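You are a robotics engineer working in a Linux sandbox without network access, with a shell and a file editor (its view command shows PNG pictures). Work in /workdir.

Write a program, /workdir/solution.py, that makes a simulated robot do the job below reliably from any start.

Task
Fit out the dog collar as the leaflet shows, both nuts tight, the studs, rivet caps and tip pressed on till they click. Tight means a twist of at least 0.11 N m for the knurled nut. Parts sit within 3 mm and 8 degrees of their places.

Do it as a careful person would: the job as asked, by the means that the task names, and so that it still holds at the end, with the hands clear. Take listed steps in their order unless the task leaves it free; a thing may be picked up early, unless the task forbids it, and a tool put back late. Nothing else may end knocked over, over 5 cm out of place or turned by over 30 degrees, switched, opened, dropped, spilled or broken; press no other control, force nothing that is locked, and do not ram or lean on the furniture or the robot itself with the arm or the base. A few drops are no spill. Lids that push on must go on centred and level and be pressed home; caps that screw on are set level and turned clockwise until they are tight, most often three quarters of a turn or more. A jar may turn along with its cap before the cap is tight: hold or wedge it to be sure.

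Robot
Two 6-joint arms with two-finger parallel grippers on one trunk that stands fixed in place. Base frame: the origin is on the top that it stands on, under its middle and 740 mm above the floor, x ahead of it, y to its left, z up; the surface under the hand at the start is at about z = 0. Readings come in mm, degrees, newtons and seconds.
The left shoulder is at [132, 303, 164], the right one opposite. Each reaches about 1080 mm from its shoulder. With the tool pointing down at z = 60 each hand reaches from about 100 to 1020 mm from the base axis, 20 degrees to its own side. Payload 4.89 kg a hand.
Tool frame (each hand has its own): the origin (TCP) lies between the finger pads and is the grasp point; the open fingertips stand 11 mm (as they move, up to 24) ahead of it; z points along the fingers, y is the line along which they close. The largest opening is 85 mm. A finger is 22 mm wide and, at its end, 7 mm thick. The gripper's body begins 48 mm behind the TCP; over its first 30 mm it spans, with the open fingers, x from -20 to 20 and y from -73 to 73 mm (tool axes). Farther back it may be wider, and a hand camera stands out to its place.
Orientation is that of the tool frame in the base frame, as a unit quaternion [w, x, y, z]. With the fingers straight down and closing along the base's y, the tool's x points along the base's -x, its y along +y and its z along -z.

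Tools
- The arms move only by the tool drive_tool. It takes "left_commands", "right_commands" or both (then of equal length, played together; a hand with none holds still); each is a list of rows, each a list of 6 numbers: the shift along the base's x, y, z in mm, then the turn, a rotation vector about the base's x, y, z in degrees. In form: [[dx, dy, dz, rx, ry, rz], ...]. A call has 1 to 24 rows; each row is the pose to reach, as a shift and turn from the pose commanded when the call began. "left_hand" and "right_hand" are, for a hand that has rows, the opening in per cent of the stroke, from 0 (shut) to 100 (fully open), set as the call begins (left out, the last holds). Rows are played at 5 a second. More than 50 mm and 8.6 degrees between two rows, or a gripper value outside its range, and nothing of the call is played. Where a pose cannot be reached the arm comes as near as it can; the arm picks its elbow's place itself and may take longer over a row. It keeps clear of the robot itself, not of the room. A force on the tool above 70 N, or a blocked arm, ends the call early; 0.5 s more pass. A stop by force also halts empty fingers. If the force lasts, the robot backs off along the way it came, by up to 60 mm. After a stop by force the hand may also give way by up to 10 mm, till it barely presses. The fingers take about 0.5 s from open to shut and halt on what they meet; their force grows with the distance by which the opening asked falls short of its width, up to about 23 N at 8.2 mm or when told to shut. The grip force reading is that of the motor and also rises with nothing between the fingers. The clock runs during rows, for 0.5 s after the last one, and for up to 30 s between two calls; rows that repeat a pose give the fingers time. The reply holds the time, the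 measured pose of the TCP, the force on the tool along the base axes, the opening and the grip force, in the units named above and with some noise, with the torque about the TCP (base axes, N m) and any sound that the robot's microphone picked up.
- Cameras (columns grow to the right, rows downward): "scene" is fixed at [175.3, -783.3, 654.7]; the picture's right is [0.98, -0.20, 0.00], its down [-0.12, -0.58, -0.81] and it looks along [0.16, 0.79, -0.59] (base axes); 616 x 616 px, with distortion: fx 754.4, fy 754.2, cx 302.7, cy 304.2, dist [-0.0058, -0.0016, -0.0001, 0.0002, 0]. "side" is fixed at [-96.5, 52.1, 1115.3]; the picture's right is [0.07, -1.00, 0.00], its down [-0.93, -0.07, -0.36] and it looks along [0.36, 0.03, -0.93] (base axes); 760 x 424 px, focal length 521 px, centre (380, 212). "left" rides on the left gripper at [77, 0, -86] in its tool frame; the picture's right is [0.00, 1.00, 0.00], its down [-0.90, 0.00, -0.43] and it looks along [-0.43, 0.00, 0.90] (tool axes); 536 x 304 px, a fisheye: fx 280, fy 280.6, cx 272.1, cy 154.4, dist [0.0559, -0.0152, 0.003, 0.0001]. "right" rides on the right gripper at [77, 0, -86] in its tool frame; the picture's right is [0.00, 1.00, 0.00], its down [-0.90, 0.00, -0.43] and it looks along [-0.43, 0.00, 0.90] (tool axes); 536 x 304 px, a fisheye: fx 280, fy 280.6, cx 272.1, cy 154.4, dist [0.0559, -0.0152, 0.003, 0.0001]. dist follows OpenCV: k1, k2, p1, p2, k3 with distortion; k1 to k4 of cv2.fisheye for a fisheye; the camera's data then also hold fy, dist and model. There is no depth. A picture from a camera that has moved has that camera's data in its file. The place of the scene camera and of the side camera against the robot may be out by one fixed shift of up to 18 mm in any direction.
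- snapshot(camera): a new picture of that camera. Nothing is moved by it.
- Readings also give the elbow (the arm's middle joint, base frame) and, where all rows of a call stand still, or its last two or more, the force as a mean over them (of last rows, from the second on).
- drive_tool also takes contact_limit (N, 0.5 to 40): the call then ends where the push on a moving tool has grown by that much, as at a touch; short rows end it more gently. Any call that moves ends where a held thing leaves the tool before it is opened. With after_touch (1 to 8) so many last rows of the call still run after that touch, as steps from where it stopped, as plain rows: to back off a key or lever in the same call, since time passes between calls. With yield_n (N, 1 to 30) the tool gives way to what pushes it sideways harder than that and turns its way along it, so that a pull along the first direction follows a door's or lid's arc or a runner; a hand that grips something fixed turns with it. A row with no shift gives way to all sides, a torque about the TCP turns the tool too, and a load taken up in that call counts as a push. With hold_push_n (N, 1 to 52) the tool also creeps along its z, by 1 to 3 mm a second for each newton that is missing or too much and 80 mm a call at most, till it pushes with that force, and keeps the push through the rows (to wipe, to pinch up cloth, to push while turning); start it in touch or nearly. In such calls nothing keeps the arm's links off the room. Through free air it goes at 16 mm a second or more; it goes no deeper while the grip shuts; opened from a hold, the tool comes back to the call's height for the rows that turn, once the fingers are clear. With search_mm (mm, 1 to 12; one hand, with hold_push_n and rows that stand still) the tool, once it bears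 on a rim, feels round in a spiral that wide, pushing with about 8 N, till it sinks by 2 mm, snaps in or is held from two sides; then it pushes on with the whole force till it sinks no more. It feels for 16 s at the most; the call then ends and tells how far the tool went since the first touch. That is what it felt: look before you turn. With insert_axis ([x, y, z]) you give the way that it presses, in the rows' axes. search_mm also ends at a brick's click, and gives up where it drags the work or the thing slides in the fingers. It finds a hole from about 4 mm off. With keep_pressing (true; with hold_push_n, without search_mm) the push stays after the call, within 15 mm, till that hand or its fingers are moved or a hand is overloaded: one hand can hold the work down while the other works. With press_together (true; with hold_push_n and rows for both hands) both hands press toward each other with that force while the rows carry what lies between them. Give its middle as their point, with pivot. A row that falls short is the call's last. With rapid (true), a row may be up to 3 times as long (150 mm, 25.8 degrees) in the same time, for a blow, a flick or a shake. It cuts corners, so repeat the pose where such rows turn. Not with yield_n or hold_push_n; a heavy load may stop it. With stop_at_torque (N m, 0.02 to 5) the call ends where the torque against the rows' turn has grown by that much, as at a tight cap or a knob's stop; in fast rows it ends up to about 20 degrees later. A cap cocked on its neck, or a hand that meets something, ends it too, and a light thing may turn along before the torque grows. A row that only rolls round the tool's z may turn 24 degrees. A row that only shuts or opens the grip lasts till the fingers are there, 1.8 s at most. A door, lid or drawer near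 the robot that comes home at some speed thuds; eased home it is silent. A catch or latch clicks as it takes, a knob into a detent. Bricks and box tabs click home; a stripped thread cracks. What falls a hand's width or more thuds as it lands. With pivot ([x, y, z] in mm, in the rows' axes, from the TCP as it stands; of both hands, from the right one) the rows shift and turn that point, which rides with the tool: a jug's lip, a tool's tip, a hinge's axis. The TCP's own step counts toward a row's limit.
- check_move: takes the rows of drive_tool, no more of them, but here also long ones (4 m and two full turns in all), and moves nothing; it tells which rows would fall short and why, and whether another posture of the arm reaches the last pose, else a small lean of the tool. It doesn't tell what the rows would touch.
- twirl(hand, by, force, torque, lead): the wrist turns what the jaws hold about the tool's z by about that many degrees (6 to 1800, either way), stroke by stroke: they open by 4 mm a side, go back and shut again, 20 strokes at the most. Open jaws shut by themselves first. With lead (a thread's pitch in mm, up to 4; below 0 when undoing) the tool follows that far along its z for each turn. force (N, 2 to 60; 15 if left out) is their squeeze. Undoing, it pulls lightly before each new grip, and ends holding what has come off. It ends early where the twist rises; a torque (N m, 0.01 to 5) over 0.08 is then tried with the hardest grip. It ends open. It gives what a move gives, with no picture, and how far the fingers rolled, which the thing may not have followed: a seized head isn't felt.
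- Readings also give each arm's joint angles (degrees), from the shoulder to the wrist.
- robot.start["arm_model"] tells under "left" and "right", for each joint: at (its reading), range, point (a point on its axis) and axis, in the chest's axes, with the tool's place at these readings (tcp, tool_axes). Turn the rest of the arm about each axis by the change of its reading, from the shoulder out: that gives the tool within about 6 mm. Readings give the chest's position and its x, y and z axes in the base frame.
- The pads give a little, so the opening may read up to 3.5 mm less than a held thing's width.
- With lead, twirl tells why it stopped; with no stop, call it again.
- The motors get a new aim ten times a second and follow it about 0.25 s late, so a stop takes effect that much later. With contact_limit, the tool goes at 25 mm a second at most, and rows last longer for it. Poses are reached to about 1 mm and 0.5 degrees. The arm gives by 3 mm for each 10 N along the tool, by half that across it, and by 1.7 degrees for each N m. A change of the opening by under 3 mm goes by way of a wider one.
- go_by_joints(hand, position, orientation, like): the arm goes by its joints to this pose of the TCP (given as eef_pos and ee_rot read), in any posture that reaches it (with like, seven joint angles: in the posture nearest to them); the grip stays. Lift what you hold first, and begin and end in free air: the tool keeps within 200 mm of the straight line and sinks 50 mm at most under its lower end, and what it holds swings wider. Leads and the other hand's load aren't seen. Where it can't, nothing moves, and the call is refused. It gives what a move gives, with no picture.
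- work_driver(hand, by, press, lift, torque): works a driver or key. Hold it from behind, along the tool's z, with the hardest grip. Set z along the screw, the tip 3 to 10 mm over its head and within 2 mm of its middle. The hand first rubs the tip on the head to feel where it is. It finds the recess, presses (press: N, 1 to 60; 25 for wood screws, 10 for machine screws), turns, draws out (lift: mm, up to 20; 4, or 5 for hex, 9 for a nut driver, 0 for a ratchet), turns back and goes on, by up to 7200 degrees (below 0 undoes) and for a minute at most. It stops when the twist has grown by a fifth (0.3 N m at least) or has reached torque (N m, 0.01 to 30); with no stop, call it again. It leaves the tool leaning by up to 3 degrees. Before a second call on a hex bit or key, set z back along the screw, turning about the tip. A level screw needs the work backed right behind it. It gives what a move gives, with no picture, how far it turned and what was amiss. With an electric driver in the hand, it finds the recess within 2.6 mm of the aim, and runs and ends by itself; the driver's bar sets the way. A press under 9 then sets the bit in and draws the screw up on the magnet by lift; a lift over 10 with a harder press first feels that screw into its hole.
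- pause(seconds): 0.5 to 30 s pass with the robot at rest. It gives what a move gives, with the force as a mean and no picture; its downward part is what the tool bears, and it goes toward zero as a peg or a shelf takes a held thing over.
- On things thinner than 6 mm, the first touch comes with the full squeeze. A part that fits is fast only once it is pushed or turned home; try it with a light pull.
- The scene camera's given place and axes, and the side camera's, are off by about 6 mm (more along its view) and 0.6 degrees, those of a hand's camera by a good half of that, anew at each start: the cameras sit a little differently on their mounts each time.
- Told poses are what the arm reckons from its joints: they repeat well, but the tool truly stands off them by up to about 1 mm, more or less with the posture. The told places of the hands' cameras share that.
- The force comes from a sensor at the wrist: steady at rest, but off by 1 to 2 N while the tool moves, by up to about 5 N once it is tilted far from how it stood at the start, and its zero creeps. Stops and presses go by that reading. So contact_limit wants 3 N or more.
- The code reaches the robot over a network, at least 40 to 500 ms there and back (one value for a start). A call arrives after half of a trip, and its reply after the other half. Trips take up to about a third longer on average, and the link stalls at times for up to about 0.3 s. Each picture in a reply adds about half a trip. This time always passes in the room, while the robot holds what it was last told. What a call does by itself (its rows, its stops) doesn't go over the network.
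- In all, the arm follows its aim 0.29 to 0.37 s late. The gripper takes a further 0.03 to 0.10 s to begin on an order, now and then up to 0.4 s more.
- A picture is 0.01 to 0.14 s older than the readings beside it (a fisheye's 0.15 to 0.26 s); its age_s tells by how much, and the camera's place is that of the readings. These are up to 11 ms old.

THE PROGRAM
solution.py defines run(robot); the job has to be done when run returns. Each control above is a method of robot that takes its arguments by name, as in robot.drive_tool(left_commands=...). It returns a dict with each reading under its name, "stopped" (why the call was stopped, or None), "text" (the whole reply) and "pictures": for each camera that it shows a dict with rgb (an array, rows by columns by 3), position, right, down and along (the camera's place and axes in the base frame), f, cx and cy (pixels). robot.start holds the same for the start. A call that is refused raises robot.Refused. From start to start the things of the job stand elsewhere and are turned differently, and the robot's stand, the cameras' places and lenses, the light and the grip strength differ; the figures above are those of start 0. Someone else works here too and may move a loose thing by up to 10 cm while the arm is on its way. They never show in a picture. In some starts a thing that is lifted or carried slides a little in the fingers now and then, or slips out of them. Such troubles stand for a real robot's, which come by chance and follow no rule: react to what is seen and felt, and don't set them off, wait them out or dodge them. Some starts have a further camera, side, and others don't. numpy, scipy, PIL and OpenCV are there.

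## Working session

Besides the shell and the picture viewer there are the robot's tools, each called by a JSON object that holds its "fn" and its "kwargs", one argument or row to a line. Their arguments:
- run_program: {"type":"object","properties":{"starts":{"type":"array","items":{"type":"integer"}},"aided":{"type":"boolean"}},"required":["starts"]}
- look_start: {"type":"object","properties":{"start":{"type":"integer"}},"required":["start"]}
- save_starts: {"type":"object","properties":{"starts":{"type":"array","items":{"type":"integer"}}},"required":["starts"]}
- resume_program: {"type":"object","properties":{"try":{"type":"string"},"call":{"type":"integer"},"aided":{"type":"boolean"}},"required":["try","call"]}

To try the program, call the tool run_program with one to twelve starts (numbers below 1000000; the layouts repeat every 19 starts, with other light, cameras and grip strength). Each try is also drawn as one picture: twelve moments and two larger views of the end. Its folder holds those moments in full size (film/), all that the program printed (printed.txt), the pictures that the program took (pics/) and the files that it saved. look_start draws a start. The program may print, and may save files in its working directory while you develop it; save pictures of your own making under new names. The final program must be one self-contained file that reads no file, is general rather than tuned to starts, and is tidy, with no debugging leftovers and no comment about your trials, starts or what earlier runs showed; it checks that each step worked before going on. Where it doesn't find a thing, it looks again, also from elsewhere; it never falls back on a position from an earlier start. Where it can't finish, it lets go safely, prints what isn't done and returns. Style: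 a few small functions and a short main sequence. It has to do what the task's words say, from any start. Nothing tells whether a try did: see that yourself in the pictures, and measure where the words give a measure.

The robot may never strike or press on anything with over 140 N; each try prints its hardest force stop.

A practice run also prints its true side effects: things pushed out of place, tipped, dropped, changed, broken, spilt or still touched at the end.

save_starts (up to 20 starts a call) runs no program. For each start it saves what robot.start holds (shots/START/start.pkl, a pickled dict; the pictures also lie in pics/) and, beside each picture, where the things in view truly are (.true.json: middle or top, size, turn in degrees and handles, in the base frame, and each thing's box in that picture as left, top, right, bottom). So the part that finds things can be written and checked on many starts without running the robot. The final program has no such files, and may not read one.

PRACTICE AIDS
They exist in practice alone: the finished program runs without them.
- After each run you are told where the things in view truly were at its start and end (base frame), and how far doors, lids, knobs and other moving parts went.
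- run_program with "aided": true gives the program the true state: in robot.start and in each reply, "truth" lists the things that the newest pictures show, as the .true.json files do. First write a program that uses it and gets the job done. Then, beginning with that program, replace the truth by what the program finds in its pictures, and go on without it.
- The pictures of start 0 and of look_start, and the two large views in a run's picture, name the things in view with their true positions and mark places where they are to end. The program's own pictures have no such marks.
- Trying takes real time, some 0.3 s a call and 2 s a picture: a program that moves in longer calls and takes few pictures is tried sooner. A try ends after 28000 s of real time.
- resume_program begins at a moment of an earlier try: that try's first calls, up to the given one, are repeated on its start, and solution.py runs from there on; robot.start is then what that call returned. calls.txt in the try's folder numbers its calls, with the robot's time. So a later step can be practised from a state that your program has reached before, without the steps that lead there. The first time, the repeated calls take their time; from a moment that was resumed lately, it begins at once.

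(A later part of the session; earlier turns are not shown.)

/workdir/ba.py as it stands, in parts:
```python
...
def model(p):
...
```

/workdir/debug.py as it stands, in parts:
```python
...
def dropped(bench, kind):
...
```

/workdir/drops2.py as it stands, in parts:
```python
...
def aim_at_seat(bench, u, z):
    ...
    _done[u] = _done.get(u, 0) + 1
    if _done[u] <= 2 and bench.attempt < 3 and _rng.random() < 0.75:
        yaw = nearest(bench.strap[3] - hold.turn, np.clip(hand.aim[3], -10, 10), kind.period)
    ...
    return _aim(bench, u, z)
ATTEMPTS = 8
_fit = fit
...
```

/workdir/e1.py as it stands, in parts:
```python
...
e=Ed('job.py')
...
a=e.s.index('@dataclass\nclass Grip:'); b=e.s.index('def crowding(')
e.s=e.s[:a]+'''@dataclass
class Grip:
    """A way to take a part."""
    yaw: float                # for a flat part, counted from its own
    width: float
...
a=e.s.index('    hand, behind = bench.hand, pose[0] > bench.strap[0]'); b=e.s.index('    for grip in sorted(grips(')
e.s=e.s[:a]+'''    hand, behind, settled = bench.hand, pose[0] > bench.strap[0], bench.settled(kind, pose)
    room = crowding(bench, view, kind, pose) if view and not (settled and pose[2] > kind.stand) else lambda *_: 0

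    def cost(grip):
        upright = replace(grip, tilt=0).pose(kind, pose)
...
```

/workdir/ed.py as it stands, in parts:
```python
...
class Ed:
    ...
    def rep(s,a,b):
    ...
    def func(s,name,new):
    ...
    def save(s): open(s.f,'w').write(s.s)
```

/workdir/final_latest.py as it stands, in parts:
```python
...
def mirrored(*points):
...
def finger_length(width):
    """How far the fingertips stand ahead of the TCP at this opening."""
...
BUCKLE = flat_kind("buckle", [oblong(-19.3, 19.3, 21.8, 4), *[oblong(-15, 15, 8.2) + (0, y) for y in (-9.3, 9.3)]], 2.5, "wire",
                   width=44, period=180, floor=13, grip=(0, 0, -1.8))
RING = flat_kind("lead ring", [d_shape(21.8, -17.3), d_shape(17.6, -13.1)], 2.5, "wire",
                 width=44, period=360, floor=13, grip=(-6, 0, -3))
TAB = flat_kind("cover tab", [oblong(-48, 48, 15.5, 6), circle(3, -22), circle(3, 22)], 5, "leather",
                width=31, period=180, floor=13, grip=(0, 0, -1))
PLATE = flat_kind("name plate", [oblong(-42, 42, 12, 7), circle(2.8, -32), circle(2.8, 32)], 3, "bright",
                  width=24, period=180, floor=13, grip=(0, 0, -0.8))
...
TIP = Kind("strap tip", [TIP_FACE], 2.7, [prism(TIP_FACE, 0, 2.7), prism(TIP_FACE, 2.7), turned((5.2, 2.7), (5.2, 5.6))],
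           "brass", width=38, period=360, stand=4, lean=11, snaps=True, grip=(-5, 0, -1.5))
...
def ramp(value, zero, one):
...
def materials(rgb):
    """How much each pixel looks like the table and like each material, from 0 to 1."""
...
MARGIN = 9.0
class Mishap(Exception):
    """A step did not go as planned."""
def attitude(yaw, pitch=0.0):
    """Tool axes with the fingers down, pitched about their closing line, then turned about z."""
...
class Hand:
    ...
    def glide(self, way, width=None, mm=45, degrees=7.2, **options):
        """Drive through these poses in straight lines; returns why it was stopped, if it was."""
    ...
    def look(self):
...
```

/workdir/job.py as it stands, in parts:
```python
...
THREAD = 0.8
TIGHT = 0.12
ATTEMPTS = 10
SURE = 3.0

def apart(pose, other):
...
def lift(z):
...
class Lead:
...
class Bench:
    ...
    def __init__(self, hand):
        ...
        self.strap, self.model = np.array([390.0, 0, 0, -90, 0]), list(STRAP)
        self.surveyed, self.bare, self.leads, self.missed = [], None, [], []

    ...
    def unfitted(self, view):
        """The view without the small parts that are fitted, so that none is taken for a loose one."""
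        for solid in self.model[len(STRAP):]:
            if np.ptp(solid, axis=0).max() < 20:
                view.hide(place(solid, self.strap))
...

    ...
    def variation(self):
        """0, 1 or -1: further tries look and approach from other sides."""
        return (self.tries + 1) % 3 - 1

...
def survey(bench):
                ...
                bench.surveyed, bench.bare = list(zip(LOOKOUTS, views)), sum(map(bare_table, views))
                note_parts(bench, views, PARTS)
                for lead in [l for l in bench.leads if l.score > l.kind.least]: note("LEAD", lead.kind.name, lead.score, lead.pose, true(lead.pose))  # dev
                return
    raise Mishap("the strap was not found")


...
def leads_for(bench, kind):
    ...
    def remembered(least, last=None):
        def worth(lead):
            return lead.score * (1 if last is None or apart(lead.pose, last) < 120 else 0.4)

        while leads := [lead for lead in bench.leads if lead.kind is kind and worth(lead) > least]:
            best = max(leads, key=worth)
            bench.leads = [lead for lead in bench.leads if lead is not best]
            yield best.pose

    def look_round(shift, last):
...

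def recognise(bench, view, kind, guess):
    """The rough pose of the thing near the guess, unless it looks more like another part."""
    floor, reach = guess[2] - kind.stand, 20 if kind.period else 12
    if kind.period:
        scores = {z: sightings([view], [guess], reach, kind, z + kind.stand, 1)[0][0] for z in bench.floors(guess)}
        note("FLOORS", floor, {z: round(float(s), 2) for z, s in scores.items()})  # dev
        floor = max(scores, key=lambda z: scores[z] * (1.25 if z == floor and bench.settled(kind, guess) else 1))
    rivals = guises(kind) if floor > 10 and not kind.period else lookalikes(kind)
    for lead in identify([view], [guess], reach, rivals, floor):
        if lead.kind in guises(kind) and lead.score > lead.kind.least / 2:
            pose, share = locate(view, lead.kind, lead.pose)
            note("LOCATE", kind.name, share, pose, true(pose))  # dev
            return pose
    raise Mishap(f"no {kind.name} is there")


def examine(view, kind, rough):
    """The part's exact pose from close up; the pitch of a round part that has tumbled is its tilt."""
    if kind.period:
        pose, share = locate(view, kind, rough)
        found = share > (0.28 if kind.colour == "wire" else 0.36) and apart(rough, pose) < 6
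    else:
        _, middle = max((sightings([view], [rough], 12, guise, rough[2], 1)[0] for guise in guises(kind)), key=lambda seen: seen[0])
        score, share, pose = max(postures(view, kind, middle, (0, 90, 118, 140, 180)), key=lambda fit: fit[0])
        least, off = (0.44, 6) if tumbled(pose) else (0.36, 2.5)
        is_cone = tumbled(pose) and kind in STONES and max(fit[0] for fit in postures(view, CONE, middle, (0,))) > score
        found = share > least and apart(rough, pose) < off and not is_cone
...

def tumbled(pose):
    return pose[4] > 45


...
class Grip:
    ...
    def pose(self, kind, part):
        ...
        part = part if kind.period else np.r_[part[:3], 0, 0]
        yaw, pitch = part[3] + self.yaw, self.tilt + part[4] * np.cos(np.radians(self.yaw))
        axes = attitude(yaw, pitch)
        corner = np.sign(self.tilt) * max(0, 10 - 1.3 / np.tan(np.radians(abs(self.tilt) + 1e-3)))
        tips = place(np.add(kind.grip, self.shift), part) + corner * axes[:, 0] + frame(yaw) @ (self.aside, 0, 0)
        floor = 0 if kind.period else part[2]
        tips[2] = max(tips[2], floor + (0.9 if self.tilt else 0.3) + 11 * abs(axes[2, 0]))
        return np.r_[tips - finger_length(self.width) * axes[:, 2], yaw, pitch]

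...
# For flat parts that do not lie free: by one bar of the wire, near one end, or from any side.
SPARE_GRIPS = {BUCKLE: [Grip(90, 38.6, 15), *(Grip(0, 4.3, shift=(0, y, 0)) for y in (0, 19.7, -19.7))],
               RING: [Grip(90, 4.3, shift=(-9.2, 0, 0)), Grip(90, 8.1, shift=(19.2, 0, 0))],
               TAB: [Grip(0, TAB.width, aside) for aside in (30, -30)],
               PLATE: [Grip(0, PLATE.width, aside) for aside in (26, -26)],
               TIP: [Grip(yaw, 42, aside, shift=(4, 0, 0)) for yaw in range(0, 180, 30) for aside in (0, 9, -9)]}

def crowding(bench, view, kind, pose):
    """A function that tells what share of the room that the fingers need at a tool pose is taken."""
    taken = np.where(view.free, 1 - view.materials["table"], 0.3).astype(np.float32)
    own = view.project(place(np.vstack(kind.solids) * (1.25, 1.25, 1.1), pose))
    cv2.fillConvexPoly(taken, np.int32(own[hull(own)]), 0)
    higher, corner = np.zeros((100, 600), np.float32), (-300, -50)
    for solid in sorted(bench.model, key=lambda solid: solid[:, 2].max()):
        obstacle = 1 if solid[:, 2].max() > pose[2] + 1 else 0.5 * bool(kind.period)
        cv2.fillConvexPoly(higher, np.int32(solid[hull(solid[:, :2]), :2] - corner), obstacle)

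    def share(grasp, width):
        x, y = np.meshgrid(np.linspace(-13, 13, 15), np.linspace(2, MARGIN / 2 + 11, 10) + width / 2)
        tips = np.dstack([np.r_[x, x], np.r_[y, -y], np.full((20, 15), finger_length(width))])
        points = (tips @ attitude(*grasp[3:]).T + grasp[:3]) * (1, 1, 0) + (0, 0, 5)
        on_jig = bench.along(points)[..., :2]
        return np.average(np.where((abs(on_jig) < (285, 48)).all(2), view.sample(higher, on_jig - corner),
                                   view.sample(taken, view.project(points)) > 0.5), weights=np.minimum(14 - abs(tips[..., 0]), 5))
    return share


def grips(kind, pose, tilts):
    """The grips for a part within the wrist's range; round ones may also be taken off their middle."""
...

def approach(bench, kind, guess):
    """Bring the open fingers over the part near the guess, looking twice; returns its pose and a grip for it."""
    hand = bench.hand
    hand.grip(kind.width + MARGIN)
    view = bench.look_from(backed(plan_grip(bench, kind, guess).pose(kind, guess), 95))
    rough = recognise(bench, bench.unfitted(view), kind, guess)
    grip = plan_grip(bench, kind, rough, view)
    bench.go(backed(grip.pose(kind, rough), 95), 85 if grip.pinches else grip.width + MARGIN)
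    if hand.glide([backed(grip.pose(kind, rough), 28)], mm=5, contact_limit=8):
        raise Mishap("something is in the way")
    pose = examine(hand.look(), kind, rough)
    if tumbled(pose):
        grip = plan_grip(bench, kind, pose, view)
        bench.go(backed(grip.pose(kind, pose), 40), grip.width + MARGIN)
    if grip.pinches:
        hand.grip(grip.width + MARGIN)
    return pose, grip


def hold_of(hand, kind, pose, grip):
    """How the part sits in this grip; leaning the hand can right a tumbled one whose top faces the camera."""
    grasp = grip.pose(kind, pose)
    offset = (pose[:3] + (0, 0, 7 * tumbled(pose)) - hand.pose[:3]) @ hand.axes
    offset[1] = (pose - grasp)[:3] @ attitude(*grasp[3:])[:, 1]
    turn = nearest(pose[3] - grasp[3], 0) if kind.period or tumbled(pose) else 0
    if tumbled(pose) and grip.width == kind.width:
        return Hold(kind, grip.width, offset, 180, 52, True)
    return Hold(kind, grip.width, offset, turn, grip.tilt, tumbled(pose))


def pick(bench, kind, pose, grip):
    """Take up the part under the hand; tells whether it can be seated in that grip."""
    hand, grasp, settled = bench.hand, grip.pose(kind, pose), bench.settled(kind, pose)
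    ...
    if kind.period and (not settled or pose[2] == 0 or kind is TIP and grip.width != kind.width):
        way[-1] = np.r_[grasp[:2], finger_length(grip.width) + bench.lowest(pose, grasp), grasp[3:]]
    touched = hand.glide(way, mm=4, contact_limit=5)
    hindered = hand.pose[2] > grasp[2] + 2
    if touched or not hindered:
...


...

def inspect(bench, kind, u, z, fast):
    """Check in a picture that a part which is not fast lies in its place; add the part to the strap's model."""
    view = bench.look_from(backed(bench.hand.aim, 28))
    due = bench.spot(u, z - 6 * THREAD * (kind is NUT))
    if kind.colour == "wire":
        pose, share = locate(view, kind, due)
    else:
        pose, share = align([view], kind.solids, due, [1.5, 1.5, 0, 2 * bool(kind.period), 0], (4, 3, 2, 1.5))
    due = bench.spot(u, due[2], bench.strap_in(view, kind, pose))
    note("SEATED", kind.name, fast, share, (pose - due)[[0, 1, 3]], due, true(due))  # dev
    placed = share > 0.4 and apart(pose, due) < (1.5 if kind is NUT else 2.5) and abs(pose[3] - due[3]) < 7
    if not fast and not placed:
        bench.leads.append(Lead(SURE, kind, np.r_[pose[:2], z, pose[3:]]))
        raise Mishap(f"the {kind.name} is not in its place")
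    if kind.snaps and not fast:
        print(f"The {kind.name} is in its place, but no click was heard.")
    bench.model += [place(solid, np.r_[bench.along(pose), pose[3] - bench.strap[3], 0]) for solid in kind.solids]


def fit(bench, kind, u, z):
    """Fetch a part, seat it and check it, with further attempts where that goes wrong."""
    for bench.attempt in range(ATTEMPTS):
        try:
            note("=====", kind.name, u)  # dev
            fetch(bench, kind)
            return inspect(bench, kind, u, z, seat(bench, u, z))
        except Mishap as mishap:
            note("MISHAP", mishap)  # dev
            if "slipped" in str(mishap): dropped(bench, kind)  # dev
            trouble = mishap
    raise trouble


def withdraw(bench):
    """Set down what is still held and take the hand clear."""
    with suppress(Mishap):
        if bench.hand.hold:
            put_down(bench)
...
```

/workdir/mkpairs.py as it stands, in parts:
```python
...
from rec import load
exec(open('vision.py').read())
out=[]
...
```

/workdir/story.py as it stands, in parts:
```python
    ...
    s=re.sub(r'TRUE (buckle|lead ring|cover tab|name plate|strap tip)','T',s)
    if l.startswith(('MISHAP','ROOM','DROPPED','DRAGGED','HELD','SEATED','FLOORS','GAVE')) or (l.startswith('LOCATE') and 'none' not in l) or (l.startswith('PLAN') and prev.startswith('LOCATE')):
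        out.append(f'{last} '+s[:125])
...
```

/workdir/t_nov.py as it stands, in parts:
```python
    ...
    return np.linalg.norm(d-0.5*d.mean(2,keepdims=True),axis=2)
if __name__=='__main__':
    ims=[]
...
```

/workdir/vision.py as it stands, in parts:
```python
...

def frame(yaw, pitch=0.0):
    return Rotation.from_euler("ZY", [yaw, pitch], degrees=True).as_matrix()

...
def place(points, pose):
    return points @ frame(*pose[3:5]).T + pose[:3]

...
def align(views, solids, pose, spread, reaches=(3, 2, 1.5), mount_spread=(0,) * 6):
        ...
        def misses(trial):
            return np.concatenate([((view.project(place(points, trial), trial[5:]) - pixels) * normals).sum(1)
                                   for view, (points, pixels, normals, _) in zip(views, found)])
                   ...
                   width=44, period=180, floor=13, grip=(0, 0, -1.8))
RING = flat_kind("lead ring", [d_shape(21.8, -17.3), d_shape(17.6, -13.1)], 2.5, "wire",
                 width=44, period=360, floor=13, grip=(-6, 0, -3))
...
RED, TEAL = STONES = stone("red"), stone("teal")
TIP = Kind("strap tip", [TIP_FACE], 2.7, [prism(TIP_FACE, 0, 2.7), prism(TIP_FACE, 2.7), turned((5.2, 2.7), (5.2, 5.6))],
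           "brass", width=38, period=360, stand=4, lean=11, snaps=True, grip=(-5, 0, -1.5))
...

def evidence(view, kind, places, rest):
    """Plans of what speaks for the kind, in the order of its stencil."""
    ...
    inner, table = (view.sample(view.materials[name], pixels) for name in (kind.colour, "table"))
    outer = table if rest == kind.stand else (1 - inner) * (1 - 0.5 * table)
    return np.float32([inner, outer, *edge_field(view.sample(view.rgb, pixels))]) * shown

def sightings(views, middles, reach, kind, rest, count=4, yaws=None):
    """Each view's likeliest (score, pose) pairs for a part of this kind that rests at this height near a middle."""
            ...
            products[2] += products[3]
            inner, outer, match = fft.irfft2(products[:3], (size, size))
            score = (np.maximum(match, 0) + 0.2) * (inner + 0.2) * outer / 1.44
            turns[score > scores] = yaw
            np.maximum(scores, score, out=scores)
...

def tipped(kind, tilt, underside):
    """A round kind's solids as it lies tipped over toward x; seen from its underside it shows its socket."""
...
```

```bash
cd /workdir && cp vision.py vision_v8.py && cp job.py job_v8.py && cp motion.py motion_v8.py && cat > lean_fn.py <<'E'
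def leaning(views, kind, guess):
    """The score and pose, with a roll, of a flat part that lies at any height and slope near the guess."""
    random, scale, level = np.random.default_rng(0), 0.6, 13 + kind.level
    size = int(2 * (kind.radius + 45) / scale)
    places = guess[:2] + (np.indices((size, size)).T - size / 2) * scale
    plans = [np.dstack(evidence(view, kind, places, 13, False)) for view in views]
    face, band, *edge = stencil(kind, 0, scale)
    edge = edge[0] + 1j * edge[1]
    cells = np.array([np.searchsorted(np.cumsum(weights), np.linspace(0.005, 0.995, 70)) for weights in (face, band, abs(edge))])
    marks = prism((np.c_[cells.ravel() % len(face), cells.ravel() // len(face)] - len(face) // 2) * scale, kind.level)
    normals = np.angle(edge.ravel()[cells[2]])
    poses = np.r_[guess[:2], 13, 0, 0, 0] + random.uniform(-1, 1, (12000, 6)) * (16, 16, 14, 180, 30, 30)
    for blur in np.geomspace(3, 0.3, 14):
        points = marks @ Rotation.from_euler("ZYX", poses[:, 3:], degrees=True).as_matrix().transpose(0, 2, 1) + poses[:, None, :3]
        seen = 0
        for view, plan in zip(views, plans):
            spots = view.eye + (points - view.eye) * (level - view.eye[2]) / (points[..., 2:] - view.eye[2])
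            seen += view.sample(cv2.GaussianBlur(plan, (0, 0), blur / scale), (spots[..., :2] - places[0, 0]) / scale) / len(views)
        inner, outer, edges = np.split(seen, 3, axis=1)
        match = np.real((edges[..., 2] + 1j * edges[..., 3]) * np.exp(-1j * (normals + np.radians(2 * poses[:, 3:4])))).mean(1)
        scores = (np.maximum(match, 0) + 0.2) * (inner[..., 0].mean(1) + 0.2) * outer[..., 1].mean(1) / 1.44
        best = poses[np.argsort(-scores)[:150]]
        poses = np.repeat(best, 12, 0) + random.normal(size=(1800, 6)) * blur * (0.7, 0.7, 1.2, 2, 3, 3) * (np.arange(1800) % 12 > 0)[:, None]
    return scores.max(), best[0]
E
cat > lean_dev.py <<'E'
import pickle,sys,time,numpy as np,cv2
src=open('vision.py').read()
src=src.replace("def evidence(view, kind, places, rest):","def evidence(view, kind, places, rest, level=True):").replace("    outer = table if rest == kind.stand else (1 - inner) * (1 - 0.5 * table)","    outer = 1 - inner if not level else table if rest == kind.stand else (1 - inner) * (1 - 0.5 * table)")
exec(src); exec(open('lean_fn.py').read())
K={k.name:k for k in PARTS}
def mk(o):
    cam=Camera.__new__(Camera); cam.place,cam.axes,cam.mount=o['cam']
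    return [View({**v['pic'],'rgb':cv2.imdecode(v['pic']['rgb'],1)},cam,v['w']) for v in o['views']]
def ax(p): return Rotation.from_euler("ZYX",p[3:],degrees=True).as_matrix()
def draw(view,kind,p,label):
    im=cv2.resize(view.rgb[:,:,::-1],None,fx=2,fy=2,interpolation=cv2.INTER_CUBIC)
    for o in kind.face:
        q=view.project(prism(o[hull(o)],kind.level)@ax(p).T+p[:3])*2+.5
        cv2.polylines(im,[np.int32(q*16)],True,(255,0,255),1,cv2.LINE_AA,4)
    c=np.int32(view.project(p[:3])*2); im=cv2.getRectSubPix(im,(250,250),(float(c[0]),float(c[1])))
    cv2.putText(im,label,(2,11),0,.38,(255,255,0)); return im
if __name__=='__main__':
    P=pickle.load(open(sys.argv[1],'rb')); S=[o for o in P if o['base']>55 and o['t']['tilt']<90][int(sys.argv[2]):int(sys.argv[3])]
    rng=np.random.default_rng(1); ims=[]; t0=time.time()
    for n,o in enumerate(S):
        t=o['t']; kind=K[t['name']]; V=mk(o); g=np.r_[np.array(t['centre'][:2])+rng.normal(size=2)*5,13,0,0]
        s,p=leaning(V,kind,g); A=ax(p)
        c=p[:3]+A@{'strap tip':(3.8,0,2),'lead ring':(0,0,2.5)}.get(kind.name,(0,0,kind.level/2 if kind.colour!='wire' else 2.5))
        tilt=np.degrees(np.arccos(A[2,2])); e=c-t['centre']; dy=nearest(p[3]-t['yaw'],0,kind.period)
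        print(n,o['run'][:3],t['name'].split()[-1],f"s{s:.2f} t{t['tilt']}/{tilt:.0f} e",e.round(1),f"yaw{dy:.0f}",'BAD' if abs(e).max()>3 or abs(tilt-t['tilt'])>7 else '')
        ims.append(draw(V[0],kind,p,f"{n} s{s:.2f} t{t['tilt']}/{tilt:.0f}"))
    print('s each',(time.time()-t0)/len(S))
    ims+= [ims[0]*0]*(-len(ims)%6); cv2.imwrite('v/a.png',np.vstack([np.hstack(ims[i:i+6]) for i in range(0,len(ims),6)]))
E
python3 lean_dev.py pairs.pkl 0 48
```

```text
0 024 ring s0.93 t25/23 e [0.2 0.1 0.6] yaw-3 
1 024 tip s0.75 t31/32 e [ 0.   0.2 -1.7] yaw-2 
2 024 buckle s0.88 t21/23 e [-0.2  0.9  0.1] yaw-2 
3 024 ring s0.92 t24/27 e [-0.2  1.2 -0.3] yaw-1 
4 025 buckle s0.91 t7/5 e [0.  0.2 0.3] yaw-1 
5 025 ring s0.85 t0/6 e [ 1.8 -1.5  0.2] yaw2 
6 025 ring s0.88 t0/3 e [ 0.4 -0.8  1.1] yaw0 
7 026 buckle s0.91 t0/2 e [-0.1 -0.6 -0.1] yaw-0 
8 026 buckle s0.91 t0/3 e [-0.2 -0.5 -0.7] yaw-0 
9 027 buckle s0.89 t0/4 e [ 0.5  0.1 -0.2] yaw-1 
10 027 tip s0.51 t19/20 e [-0.5 -0.1 -0.9] yaw-1 
11 027 tip s0.76 t11/10 e [-0.4 -0.3 -0.3] yaw-1 
12 027 tip s0.47 t15/14 e [-0.3 -1.2 -0.9] yaw-2 
13 027 tip s0.76 t11/13 e [ 0.  -0.5 -1.6] yaw-1 
14 027 buckle s0.90 t0/5 e [-0.3  1.2  0.3] yaw-0 
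15 027 ring s0.88 t4/4 e [ 0.5  0.1 -0.8] yaw-2 
16 027 buckle s0.81 t10/6 e [-0.9 -0.3  0.1] yaw-1 
17 027 buckle s0.87 t0/2 e [-1.2 -0.6  0. ] yaw-1 
18 027 ring s0.86 t13/14 e [-1.1 -0.4  0.4] yaw-2 
19 027 ring s0.88 t12/11 e [-0.6 -0.3  0.7] yaw-1 
20 027 ring s0.87 t0/5 e [ 0.  -0.9  0.8] yaw-2 
21 027 buckle s0.81 t16/17 e [-0.1 -0.5 -0.1] yaw1 
22 028 tab s0.70 t18/11 e [-0.9  1.1  0.2] yaw0 BAD
23 028 buckle s0.90 t0/3 e [ 0.6 -0.3  0.5] yaw-1 
24 028 ring s0.81 t26/27 e [ 0.8  0.2 -0.4] yaw0 
25 028 buckle s0.76 t19/22 e [ 0.7  0.3 -1.9] yaw0 
26 028 ring s0.84 t12/8 e [ 0.5  0.2 -0.2] yaw0 
27 028 ring s0.92 t0/4 e [ 0.6 -0.4 -0.5] yaw-3 
28 028 buckle s0.87 t19/20 e [ 1.  -0.3  0.7] yaw-1 
29 028 tab s0.93 t0/5 e [ 1.1  0.2 -1.9] yaw-0 
30 028 ring s0.90 t18/18 e [1.1 1.4 1.2] yaw-2 
31 028 buckle s0.80 t10/11 e [0.6 1.3 0.9] yaw-0 
32 028 plate s0.70 t12/11 e [ 0.8  1.2 -1.2] yaw-1 
33 028 tip s0.62 t31/32 e [ 0.2  0.9 -1. ] yaw-2 
34 030 buckle s0.85 t24/26 e [-0.3  0.7 -0. ] yaw-2 
35 030 ring s0.83 t10/5 e [ 0.1  0.6 -0.7] yaw-1 
36 030 plate s0.89 t0/15 e [ 0.9  0.4 -0.7] yaw0 BAD
37 030 buckle s0.94 t0/1 e [-0.3 -1.1 -0.8] yaw0 
38 030 plate s0.81 t0/14 e [ 0.2 -0.2 -0.8] yaw-0 BAD
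39 030 ring s0.93 t0/4 e [ 0.5 -1.  -1.5] yaw-2 
40 030 tip s0.48 t20/20 e [ 0.5 -1.1 -1.6] yaw-0 
41 030 tab s0.88 t0/2 e [ 1.5  1.8 -4.2] yaw-1 BAD
42 031 buckle s0.87 t0/6 e [ 1.  -0.4 -0.1] yaw-0 
43 031 plate s0.60 t7/11 e [-0.5 -0.5 -0.9] yaw1 
44 031 buckle s0.80 t25/25 e [-1.3  0.4 -0.7] yaw-2 
45 031 buckle s0.69 t0/8 e [ 0.   1.6 -1. ] yaw1 BAD
s each 1.0469591254773347
```

```bash
cd /workdir && cat > lean_neg.py <<'E'
from lean_dev import *
P=pickle.load(open('pairs.pkl','rb')); S=[o for o in P if o['base']>55 and o['t']['tilt']<90]
rng=np.random.default_rng(2); res={}; ims=[]
for n,o in enumerate(S):
    t=o['t']; kind=K[t['name']]; V=mk(o); c=np.array(t['centre'][:2])
    jobs=[]
    if kind.colour=='wire': jobs.append(('rival',RING if kind is BUCKLE else BUCKLE,c))
    for k in ([kind] if kind.colour!='wire' else [kind,[TAB,PLATE,TIP][n%3]]):
        g=np.array([o['strap'][0]+rng.uniform(-25,15),c[1]+rng.uniform(-30,30)])
        if np.hypot(*(g-c))>40 and np.hypot(*(g-c))<90: jobs.append(('jig',k,g))
    for what,k,g in jobs:
        s,p=leaning(V,k,np.r_[g,13,0,0])
        if what=='jig' and np.hypot(*(p[:2]-c))<8: continue
        res.setdefault((what,k.name),[]).append(round(float(s),2)); ims.append((s,draw(V[0],k,p,f"{n} {what} s{s:.2f} z{p[2]:.0f} {p[4]:.0f} {p[5]:.0f}")))
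for k,v in res.items(): print(k,sorted(v)[::-1])
ims=[i for s,i in sorted(ims,key=lambda x:-x[0])[:24]]
cv2.imwrite('v/a.png',np.vstack([np.hstack(ims[i:i+6]) for i in range(0,len(ims),6)]))
E
python3 lean_neg.py
```

```text
('rival', 'buckle') [0.48, 0.45, 0.42, 0.42, 0.4, 0.39, 0.39, 0.38, 0.38, 0.38, 0.37, 0.36, 0.35, 0.32]
('rival', 'lead ring') [0.55, 0.55, 0.55, 0.55, 0.54, 0.54, 0.53, 0.53, 0.52, 0.52, 0.51, 0.51, 0.51, 0.51, 0.49, 0.48, 0.48, 0.47]
('jig', 'buckle') [0.32, 0.2, 0.19, 0.18, 0.17, 0.17, 0.17, 0.16, 0.15, 0.14, 0.13]
('jig', 'strap tip') [0.36, 0.35, 0.33, 0.29, 0.28, 0.27, 0.25, 0.24, 0.22, 0.21, 0.17]
('jig', 'lead ring') [0.33, 0.29, 0.27, 0.22, 0.21, 0.19, 0.19]
('jig', 'cover tab') [0.27, 0.24, 0.24, 0.23, 0.22, 0.22, 0.22, 0.2, 0.19, 0.13]
('jig', 'name plate') [0.3, 0.2, 0.15, 0.13, 0.13, 0.13, 0.12, 0.11, 0.11, 0.09]
```

View /workdir/v/a.png

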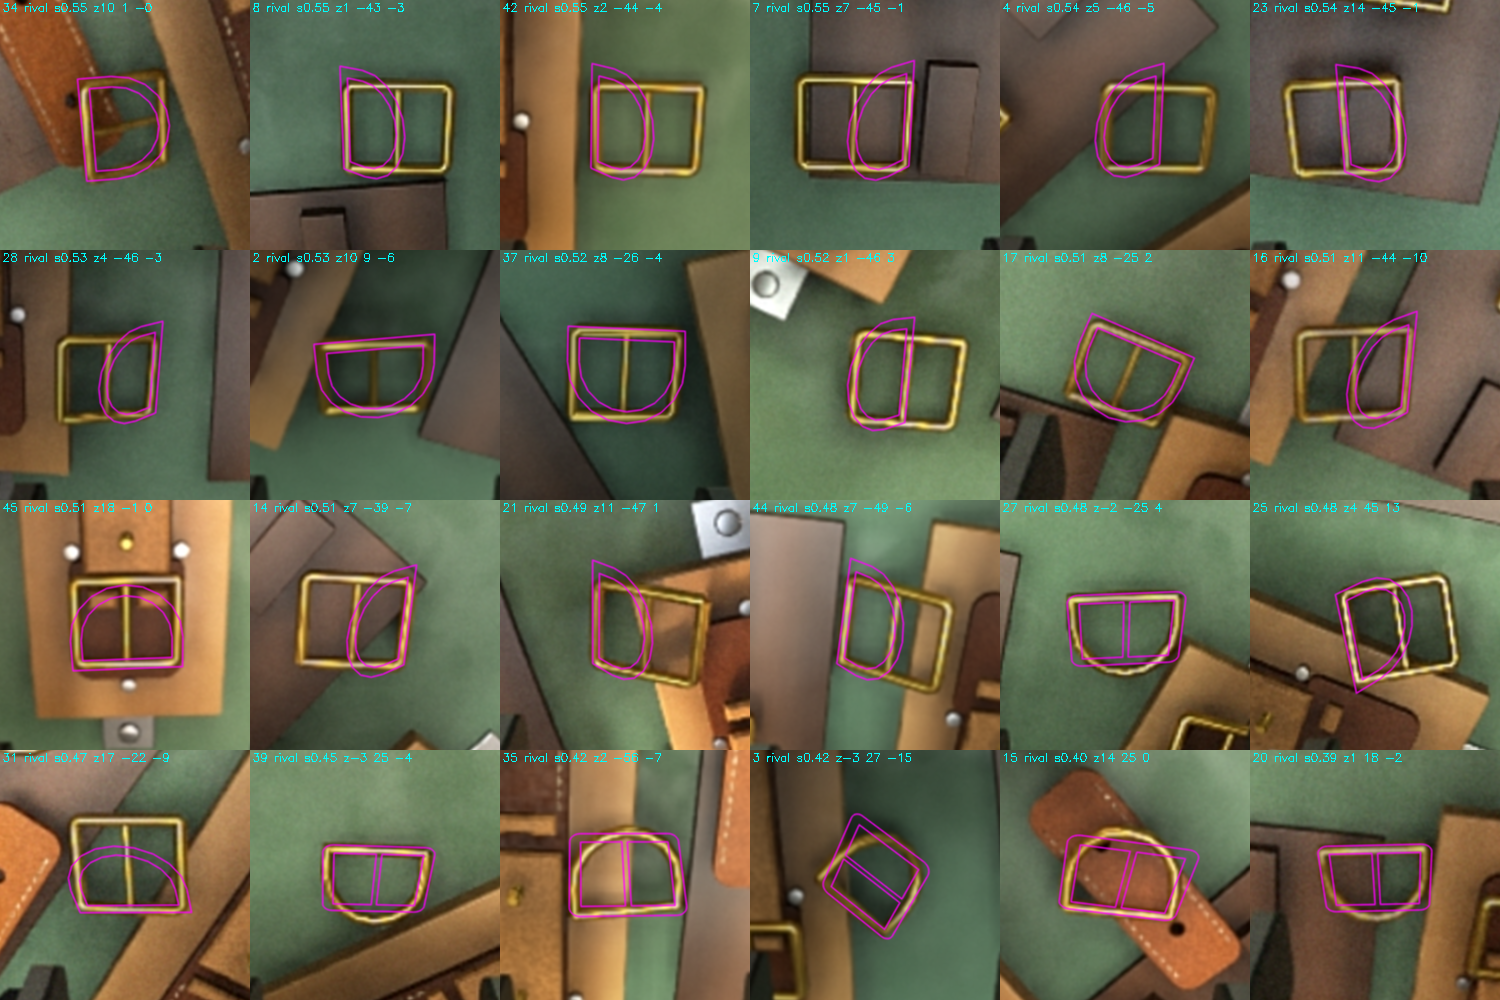

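```bash
cd /workdir && cat ed.py && python3 - <<'E'
from ed import Ed
v=Ed('vision.py')
v.rep('''def frame(yaw, pitch=0.0):
    return Rotation.from_euler("ZY", [yaw, pitch], degrees=True).as_matrix()''','''def frame(yaw, pitch=0.0, roll=0.0):
    return Rotation.from_euler("ZYX", np.transpose([yaw, pitch, roll]), degrees=True).as_matrix()''')
v.rep("return points @ frame(*pose[3:5]).T + pose[:3]","return points @ frame(*pose[3:]).T + pose[:3]")
v.rep("view.project(place(points, trial), trial[5:])","view.project(place(points, trial[:5]), trial[5:])")
v.rep('''def tipped(kind, tilt, underside):''','''def marks(kind, count=70):
    """Points on the kind's face, on the band round it and on its edges, and the edge field's angles there."""
    face, band, *edge = stencil(kind, 0, 0.5)
    cells = [np.searchsorted(np.cumsum(weights), np.linspace(0.005, 0.995, count)) for weights in (face, band, np.hypot(*edge))]
    rows, columns = np.unravel_index(np.concatenate(cells), face.shape)
    return prism(0.5 * (np.c_[columns, rows] - len(face) // 2), kind.level), np.arctan2(edge[1], edge[0]).ravel()[cells[2]]


def leaning(views, kind, guess):
    """The score and the pose, with a roll, of a flat part that lies at any height and slope near the guess."""
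    random, scale, rest = np.random.default_rng(0), 0.6, 13
    size = int(2 * (kind.radius + 45) / scale)
    places = guess[:2] + (np.indices((size, size)).T - size / 2) * scale
    plans = [np.dstack(evidence(view, kind, places, rest)) for view in views]
    points, angles = marks(kind)
    poses = np.r_[guess[:2], rest, 0, 0, 0] + random.uniform(-1, 1, (12000, 6)) * (16, 16, 14, 180, 30, 30)
    for blur in np.geomspace(3, 0.3, 14):
        placed, seen = points @ frame(*poses[:, 3:].T).transpose(0, 2, 1) + poses[:, None, :3], 0
        for view, plan in zip(views, plans):
            spots = view.eye + (placed - view.eye) * (rest + kind.level - view.eye[2]) / (placed[..., 2:] - view.eye[2])
            seen += view.sample(cv2.GaussianBlur(plan, (0, 0), blur / scale), (spots[..., :2] - places[0, 0]) / scale)
        face, band, edge = np.split(seen / len(views), 3, axis=1)
        wanted = angles + 2 * np.radians(poses[:, 3:4])
        match = np.mean(edge[..., 2] * np.cos(wanted) + edge[..., 3] * np.sin(wanted), 1)
        scores = rating(face[..., 0].mean(1), 1 - band[..., 0].mean(1), match)
        best = poses[np.argsort(-scores)[:150]]
        poses = np.vstack([best, np.repeat(best, 11, 0) + random.normal(0, blur, (1650, 6)) * (0.7, 0.7, 1.2, 2, 3, 3)])
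    return scores.max(), best[0]


def mismatch(kind, pose, other):
    """The greatest distance between a flat part's outlines at two poses."""
    rim = prism(kind.face[0], kind.level)
    other = np.r_[other[:3], nearest(other[3], pose[3], kind.period), other[4:]]
    return np.linalg.norm(place(rim, pose) - place(rim, other), axis=1).max()


def tipped(kind, tilt, underside):''')
v.rep('''def sightings(views,''','''def rating(inner, outer, match):
    """A score from how well a part's colour, its surroundings and its edges are borne out."""
    return (np.maximum(match, 0) + 0.2) * (inner + 0.2) * outer / 1.44


def sightings(views,''')
v.rep('''            inner, outer, match = fft.irfft2(products[:3], (size, size))
            score = (np.maximum(match, 0) + 0.2) * (inner + 0.2) * outer / 1.44
''','''            score = rating(*fft.irfft2(products[:3], (size, size)))
''')
v.save()
E
sed -i 's/^exec(src); exec(open(.lean_fn.py.).read())/exec(open("vision.py").read())/' lean_dev.py && python3 lean_dev.py pairs.pkl 0 48 | awk '{printf "%s %s %s %s%s | ", $3,$4,$5,($NF=="BAD"?"BAD":""),""} NR%6==0{print ""}'; python3 -c "
import timeit; exec(open('vision.py').read()); print(timeit.timeit(lambda: frame(10,5),number=2000)/2000)"
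```

```text
import re
class Ed:
    def __init__(s,f): s.f=f; s.s=open(f).read()
    def rep(s,a,b):
        assert a in s.s,a
        s.s=s.s.replace(a,b)
    def func(s,name,new):
        m=re.search(r'^def '+name+r'\(.*?(?=^\n\n(def |class |@)|\Z)',s.s,re.S|re.M); assert m,name
        s.s=s.s[:m.start()]+new.strip('\n')+'\n'+s.s[m.end():]
    def save(s): open(s.f,'w').write(s.s)
ring s0.90 t25/24  | tip s0.74 t31/29  | buckle s0.90 t21/23  | ring s0.89 t24/27  | buckle s0.91 t7/8  | ring s0.86 t0/1  | 
ring s0.88 t0/1  | buckle s0.93 t0/3  | buckle s0.94 t0/1  | buckle s0.89 t0/1  | tip s0.50 t19/25  | tip s0.76 t11/13  | 
tip s0.40 t15/15  | tip s0.76 t11/11  | buckle s0.93 t0/2  | ring s0.87 t4/2  | buckle s0.82 t10/6  | buckle s0.90 t0/1  | 
ring s0.83 t13/14  | ring s0.86 t12/12  | ring s0.85 t0/2  | buckle s0.85 t16/15  | tab s0.71 t18/14  | buckle s0.92 t0/3  | 
ring s0.80 t26/29  | buckle s0.79 t19/23  | ring s0.83 t12/15  | ring s0.88 t0/4  | buckle s0.88 t19/20  | tab s0.93 t0/1  | 
ring s0.87 t18/18  | buckle s0.86 t10/11  | plate s0.68 t12/11  | tip s0.62 t31/31  | buckle s0.83 t24/27  | ring s0.79 t10/12  | 
plate s0.90 t0/16 BAD | buckle s0.95 t0/1  | plate s0.82 t0/8 BAD | ring s0.89 t0/4  | tip s0.46 t20/14  | tab s0.90 t0/0 BAD | 
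buckle s0.89 t0/5  | plate s0.67 t7/8  | buckle s0.81 t25/24  | buckle s0.71 t0/8 BAD | 0.966187570406043    | 1.0763977501483169e-05
```

```bash
cd /workdir && python3 - <<'E'
from ed import Ed
j=Ed('job.py')
j.rep("ATTEMPTS = 10\nSURE = 3.0","ATTEMPTS = 14\nSURE = 10.0")
j.rep("self.surveyed, self.bare, self.leads, self.missed = [], None, [], []","self.surveyed, self.bare, self.leads, self.tried, self.missed = [], None, [], [], []")
j.rep('''"""The view without the small parts that are fitted, so that none is taken for a loose one."""''','''"""The view without the smaller parts that are fitted, so that none is taken for a loose one."""''')
j.rep("if np.ptp(solid, axis=0).max() < 20:","if np.ptp(solid, axis=0).max() < 50:")
j.rep('''            return lead.score * (1 if last is None or apart(lead.pose, last) < 120 else 0.4)
''','''            tries = sum(apart(lead.pose, guess) < 15 for guess in bench.tried)
            return lead.score / (1 + tries) * (1 if last is None or apart(lead.pose, last) < 120 else 0.4)
''')
j.rep('''            bench.leads = [lead for lead in bench.leads if lead is not best]
            yield best.pose''','''            bench.leads = [lead for lead in bench.leads if lead is not best]
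            bench.tried.append(best.pose)
            yield best.pose''')
j.func('recognise','''
def recognise(bench, view, kind, guess):
    """The rough pose of the thing near the guess, unless it looks more like another part."""
    floor = guess[2] - kind.stand
    rivals = guises(kind) if floor > 10 and not kind.period else lookalikes(kind)
    for lead in identify([view], [guess], 20 if kind.period else 12, rivals, floor):
        if lead.kind in guises(kind) and lead.score > lead.kind.least / 2:
            pose, share = locate(view, lead.kind, lead.pose)
            note("LOCATE", kind.name, share, pose, true(pose))  # dev
            return pose
    raise Mishap(f"no {kind.name} is there")


def size_up(bench, view, kind, guess):
    """The pose of a flat part that may lie anyhow near the guess, from this view and one more from beside it."""
    hand = bench.hand
    inward = hand.axes[:, 1] * np.sign(((330, -100, 0) - hand.aim[:3]) @ hand.axes[:, 1])
    hand.glide([hand.aim + np.r_[70 * inward, 0, 0]], contact_limit=10)
    score, pose = leaning([view, bench.unfitted(hand.look())], kind, guess)
    note("LEANING", kind.name, score, pose, true(pose))  # dev
    if score < (0.58 if kind.colour == "wire" else 0.35):
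        raise Mishap(f"no {kind.name} is there")
    pose[3] = nearest(pose[3], 0)
    level = [np.r_[pose[:2], floor + kind.stand, pose[3], kind.lean] for floor in (0, kind.floor)]
    return next((other for other in level if mismatch(kind, pose, other) < 4.5), pose)
''')
j.rep('''def tumbled(pose):
    return pose[4] > 45''','''def tumbled(pose):
    return pose[4] >= 90''')
j.rep('''        yaw, pitch = part[3] + self.yaw, self.tilt + part[4] * np.cos(np.radians(self.yaw))
        axes = attitude(yaw, pitch)
        corner = np.sign(self.tilt) * max(0, 10 - 1.3 / np.tan(np.radians(abs(self.tilt) + 1e-3)))
        tips = place(np.add(kind.grip, self.shift), part) + corner * axes[:, 0] + frame(yaw) @ (self.aside, 0, 0)
        floor = 0 if kind.period else part[2]
        tips[2] = max(tips[2], floor + (0.9 if self.tilt else 0.3) + 11 * abs(axes[2, 0]))
''','''        yaw, pitch = part[3] + self.yaw, self.tilt + kind.lean * np.cos(np.radians(self.yaw))
        axes = attitude(yaw, pitch)
        corner = np.sign(self.tilt) * max(0, 10 - 1.3 / np.tan(np.radians(abs(self.tilt) + 1e-3)))
        sides = place(mirrored((self.aside, self.width / 2)) @ frame(self.yaw)[:, :2].T + kind.grip + self.shift, part)
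        tips = np.r_[sides[:, :2].mean(0), sides[:, 2].min()] + corner * axes[:, 0]
        floor = 0 if kind.period else part[2]
        tips[2] = max(tips[2], floor + (0.9 if self.tilt else 0.3) + 11 * abs(axes[2, 0]))
''')
j.rep('''SPARE_GRIPS = {BUCKLE: [Grip(90, 38.6, 15), *(Grip(0, 4.3, shift=(0, y, 0)) for y in (0, 19.7, -19.7))],
               RING: [Grip(90, 4.3, shift=(-9.2, 0, 0)), Grip(90, 8.1, shift=(19.2, 0, 0))],
               TAB: [Grip(0, TAB.width, aside) for aside in (30, -30)],
               PLATE: [Grip(0, PLATE.width, aside) for aside in (26, -26)],''','''SPARE_GRIPS = {BUCKLE: [*(Grip(yaw, width, aside) for yaw, width in ((0, 44), (90, 38.6)) for aside in (15, -15)),
                        *(Grip(0, 4.3, shift=(0, y, 0)) for y in (0, 19.7, -19.7))],
               RING: [*(Grip(0, 44, aside) for aside in (10, -10)), *(Grip(90, 34.6, aside, shift=(6, 0, 0)) for aside in (0, 8, -8)),
                      Grip(90, 4.3, shift=(-9.2, 0, 0)), Grip(90, 8.1, shift=(19.2, 0, 0))],
               TAB: [Grip(0, TAB.width, aside) for aside in (20, -20, 40, -40)],
               PLATE: [Grip(0, PLATE.width, aside) for aside in (17, -17, 34, -34)],''')
j.func('crowding','''
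def crowding(bench, view, kind, pose):
    """A function that tells what share of the room that the fingers need at a tool pose is taken."""
    taken = np.where(view.free, 1 - view.materials["table"], 0.3).astype(np.float32)
    own = view.project(place(np.vstack(kind.solids) * (1.25, 1.25, 1.1), pose))
    cv2.fillConvexPoly(taken, np.int32(own[hull(own)]), 0)
    jig, corner = np.zeros((100, 600), np.float32), (-300, -50)
    for solid in sorted(bench.model, key=lambda solid: solid[:, 2].max()):
        cv2.fillConvexPoly(jig, np.int32(solid[hull(solid[:, :2]), :2] - corner), solid[:, 2].max())

    def share(grasp, width):
        x, y = np.meshgrid(np.linspace(-13, 13, 15), np.linspace(2, MARGIN / 2 + 11, 10) + width / 2)
        tips = np.dstack([np.r_[x, x], np.r_[y, -y], np.full((20, 15), finger_length(width))])
        points = tips @ attitude(*grasp[3:]).T + grasp[:3]
        level, points[..., 2] = points[..., 2].min(), 5
        on_jig = bench.along(points)[..., :2]
        heights = np.where((abs(on_jig) < (285, 48)).all(2), view.sample(jig, on_jig - corner),
                           CLUTTER * (view.sample(taken, view.project(points)) > 0.5))
        return np.average(ramp(heights - level, -0.3, 4), weights=np.minimum(14 - abs(tips[..., 0]), 5))
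    return share
''')
j.save()
E
grep -n "CLUTTER" job.py
```

```text
391:                           CLUTTER * (view.sample(taken, view.project(points)) > 0.5))
```

```bash
cd /workdir && python3 - <<'E'
from ed import Ed
j=Ed('job.py')
j.rep("self.surveyed, self.bare, self.leads, self.tried, self.missed = [], None, [], [], []","self.surveyed, self.bare, self.rests = [], None, []\n        self.leads, self.tried, self.missed = [], [], []")
j.rep('''                note_parts(bench, views, PARTS)
''','''                note_parts(bench, views, PARTS)
                bench.rests = [lead for lead in bench.leads if lead.kind.floor]
''')
j.func('crowding','''
def relief(bench, view, kind, pose, cells):
    """How high things stand in the cells of a plan round the part: the jig, the parts rest and whatever shows."""
    taken = np.where(view.free, 1 - view.materials["table"], 0.3).astype(np.float32)
    own = view.project(place(np.vstack(kind.solids) * (1.25, 1.25, 1.1), pose))
    cv2.fillConvexPoly(taken, np.int32(own[hull(own)]), 0)
    off_jig = (abs(bench.along(cells)[..., :2]) > (285, 48)).any(2)
    heights = np.float32(cells[..., 2] * off_jig * (view.sample(taken, view.project(cells)) > 0.5))
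    solids = [place(solid, bench.strap) for solid in bench.model]
    solids += [place(rest.kind.solids[0] * ((1, 0.4, 0) if rest.kind is kind else 1), rest.pose) for rest in bench.rests]
    for solid in sorted(solids, key=lambda solid: solid[:, 2].max()):
        cv2.fillConvexPoly(heights, np.int32(np.round((solid - cells[0, 0])[hull(solid[:, :2]), :2])), solid[:, 2].max())
    return heights


def crowding(bench, view, kind, pose):
    """A function that tells what share of the room that the fingers need at a tool pose is taken."""
    cells = np.dstack([*np.meshgrid(*(pose[:2, None] + np.arange(-80, 80))), np.full((160, 160), 5)])
    heights = relief(bench, view, kind, pose, cells)

    def share(grasp, width):
        x, y = np.meshgrid(np.linspace(-13, 13, 15), np.linspace(2, MARGIN / 2 + 11, 10) + width / 2)
        tips = np.dstack([np.r_[x, x], np.r_[y, -y], np.full((20, 15), finger_length(width))])
        points = tips @ attitude(*grasp[3:]).T + grasp[:3]
        under = view.sample(heights, (points - cells[0, 0])[..., :2])
        taken = 0.1 * (under > 2) + 0.9 * ramp(under - points[..., 2].min(), 0, 4)
        return np.average(taken, weights=np.minimum(14 - abs(tips[..., 0]), 5))
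    return share
''')
j.func('approach','''
def approach(bench, kind, guess):
    """Bring the open fingers over the part near the guess, looking twice; returns its pose and a grip for it."""
    hand = bench.hand
    hand.grip(kind.width + MARGIN)
    view = bench.unfitted(bench.look_from(backed(plan_grip(bench, kind, guess).pose(kind, guess), 95)))
    rough = (size_up if kind.period and bench.tries else recognise)(bench, view, kind, guess)
    grip = plan_grip(bench, kind, rough, view)
    bench.go(backed(grip.pose(kind, rough), 95), grip.width + MARGIN)
    if hand.glide([backed(grip.pose(kind, rough), 28)], mm=5, contact_limit=8):
        raise Mishap("something is in the way")
    if kind.period and (grip.pinches or not bench.settled(kind, rough)):
        return rough, grip
    pose = examine(hand.look(), kind, rough)
    if tumbled(pose):
        grip = plan_grip(bench, kind, pose, view)
        bench.go(backed(grip.pose(kind, pose), 40), grip.width + MARGIN)
    return pose, grip


def find(bench, kind):
    """Try one place after another till the fingers stand over a part of this kind."""
    for bench.tries, guess in enumerate(islice(leads_for(bench, kind), 16), bench.attempt):
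        try:  # dev
            return approach(bench, kind, guess)  # dev
        except Mishap as mishap:  # dev
            note("PICK FAILED", mishap, guess)  # dev
            continue  # dev
        with suppress(Mishap):
            return approach(bench, kind, guess)
    raise Mishap(f"no {kind.name} was found")
''')
j.rep("offset[1] = (pose - grasp)[:3] @","offset[1] = (pose[:3] - grasp[:3]) @")
j.rep('''        way[-1] = np.r_[grasp[:2], finger_length(grip.width) + bench.lowest(pose, grasp), grasp[3:]]''',
'''        way[-1] = raised(grasp + lift(-5), finger_length(grip.width) + bench.lowest(pose, grasp))''')
j.func('fetch','')
j.func('inspect','''
def inspect(bench, kind, u, z, fast):
    """Tell from a picture whether a part that is not fast lies in its place; if so, add it to the strap's model."""
    view = bench.look_from(backed(bench.hand.aim, 28))
    due = bench.spot(u, z - 6 * THREAD * (kind is NUT))
    if kind.colour == "wire":
        pose, share = locate(view, kind, due)
    else:
        pose, share = align([view], kind.solids, due, [1.5, 1.5, 0, 2 * bool(kind.period), 0], (4, 3, 2, 1.5))
    due = bench.spot(u, due[2], bench.strap_in(view, kind, pose))
    note("SEATED", kind.name, fast, share, (pose - due)[[0, 1, 3]], due, true(due))  # dev
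    placed = share > 0.4 and apart(pose, due) < (1.5 if kind is NUT else 2.5) and abs(pose[3] - due[3]) < 7
    if not fast and not placed:
        bench.leads.append(Lead(SURE, kind, np.r_[pose[:2], z, pose[3:]]))
        return False
    if kind.snaps and not fast:
        print(f"The {kind.name} is in its place, but no click was heard.")
    bench.model += [place(solid, np.r_[bench.along(pose), pose[3] - bench.strap[3], 0]) for solid in kind.solids]
    return True


def try_fitting(bench, kind, u, z):
    """Find a part, seat it unless it has fallen into its place, and check it; tells whether it is fitted."""
    if bench.hand.hold:
        put_down(bench)
    pose, grip = find(bench, kind)
    if kind.period and not kind.snaps and mismatch(kind, pose, bench.spot(u, z)) < 6 and inspect(bench, kind, u, z, False):
        return True
    return pick(bench, kind, pose, grip) and inspect(bench, kind, u, z, seat(bench, u, z))
''')
j.func('fit','''
def fit(bench, kind, u, z):
    """Fit a part, with further attempts where that goes wrong."""
    bench.tried, bench.missed = [], []
    for bench.attempt in range(ATTEMPTS):
        note("=====", kind.name, u)  # dev
        try:  # dev
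            if try_fitting(bench, kind, u, z): return  # dev
            continue  # dev
        except Mishap as mishap:  # dev
            note("MISHAP", mishap)  # dev
            if "slipped" in str(mishap): dropped(bench, kind)  # dev
            continue  # dev
        with suppress(Mishap):
            if try_fitting(bench, kind, u, z):
                return
    raise Mishap(f"the {kind.name} could not be fitted")
''')
j.save()
E
sed -i 's/^ATTEMPTS = 8/ATTEMPTS = 12/; s/bench.attempt < 3/bench.attempt < 5/' drops2.py; sed -i "s/'FLOORS'/'LEANING'/" story.py; cat drops.py; ./build.sh vision.py motion.py job.py drops2.py debug.py; python3 -m pyflakes solution.py; grep -n "floors\|on_strap" job.py
```

```text
_aim = aim_at_seat
_rng = None
_done = set()
def aim_at_seat(bench, u, z):
    global _rng
    hand = bench.hand; hold, kind = hand.hold, hand.hold.kind
    if _rng is None: _rng = np.random.default_rng(int(abs(bench.strap[0] * 1e5)))
    if u not in _done and (_done.add(u) or _rng.random() < 0.4):
        yaw = nearest(bench.strap[3] - hold.turn, np.clip(hand.aim[3], -10, 10), kind.period) if kind.period else 135 if kind is NUT else 90
        end = hold.tool_pose(bench.spot(u, 42), yaw)
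        way = [p for p in hand.steps(bench.route(end), 30, 7.2) if apart(p, end) > 14]
        k = _rng.integers(min(2, len(way) - 1), len(way))
        if not kind.period and _rng.random() < 0.3: way[k] = way[k] + (0, 0, 6, 0, _rng.uniform(25, 45) - way[k][4])
        hand.glide(way[:k + 1]); hand.hold = None; hand.grip(hand.width + 11); hand.glide([hand.aim])
        raise Mishap("slipped on purpose")
    return _aim(bench, u, z)
def tighten(hand):
    return bool(hand.glide([hand.aim - spin(170)], degrees=23)) or True
ATTEMPTS = 8
1331 /workdir/solution.py
103:    def floors(self, pose):
108:    def on_strap(self, pose):
109:        return min(self.floors(pose)) > 15
113:        return (22 if -228 < self.along(grasp)[0] < -138 else 17.5) if self.on_strap(pose) else -5
237:            possible = was_bare or floor in bench.floors(pose) and bench.along(pose)[1] < 55
432:    for grip in sorted((grip for grip in options if not (grip.pinches and bench.on_strap(pose))), key=cost):
502:    if touched and kind in (TAB, PLATE) and not bench.on_strap(pose):
python3.13: No module named pyflakes
```

```bash
cd /workdir && python3 - <<'E'
from ed import Ed
j=Ed('job.py')
j.rep("hindered = hand.pose[2] > grasp[2] + 2","hindered = hand.pose[2] > max(grasp[2], way[-1][2]) + 2")
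j.save()
E
./build.sh vision.py motion.py job.py drops2.py debug.py
```

```text
1331 /workdir/solution.py
```

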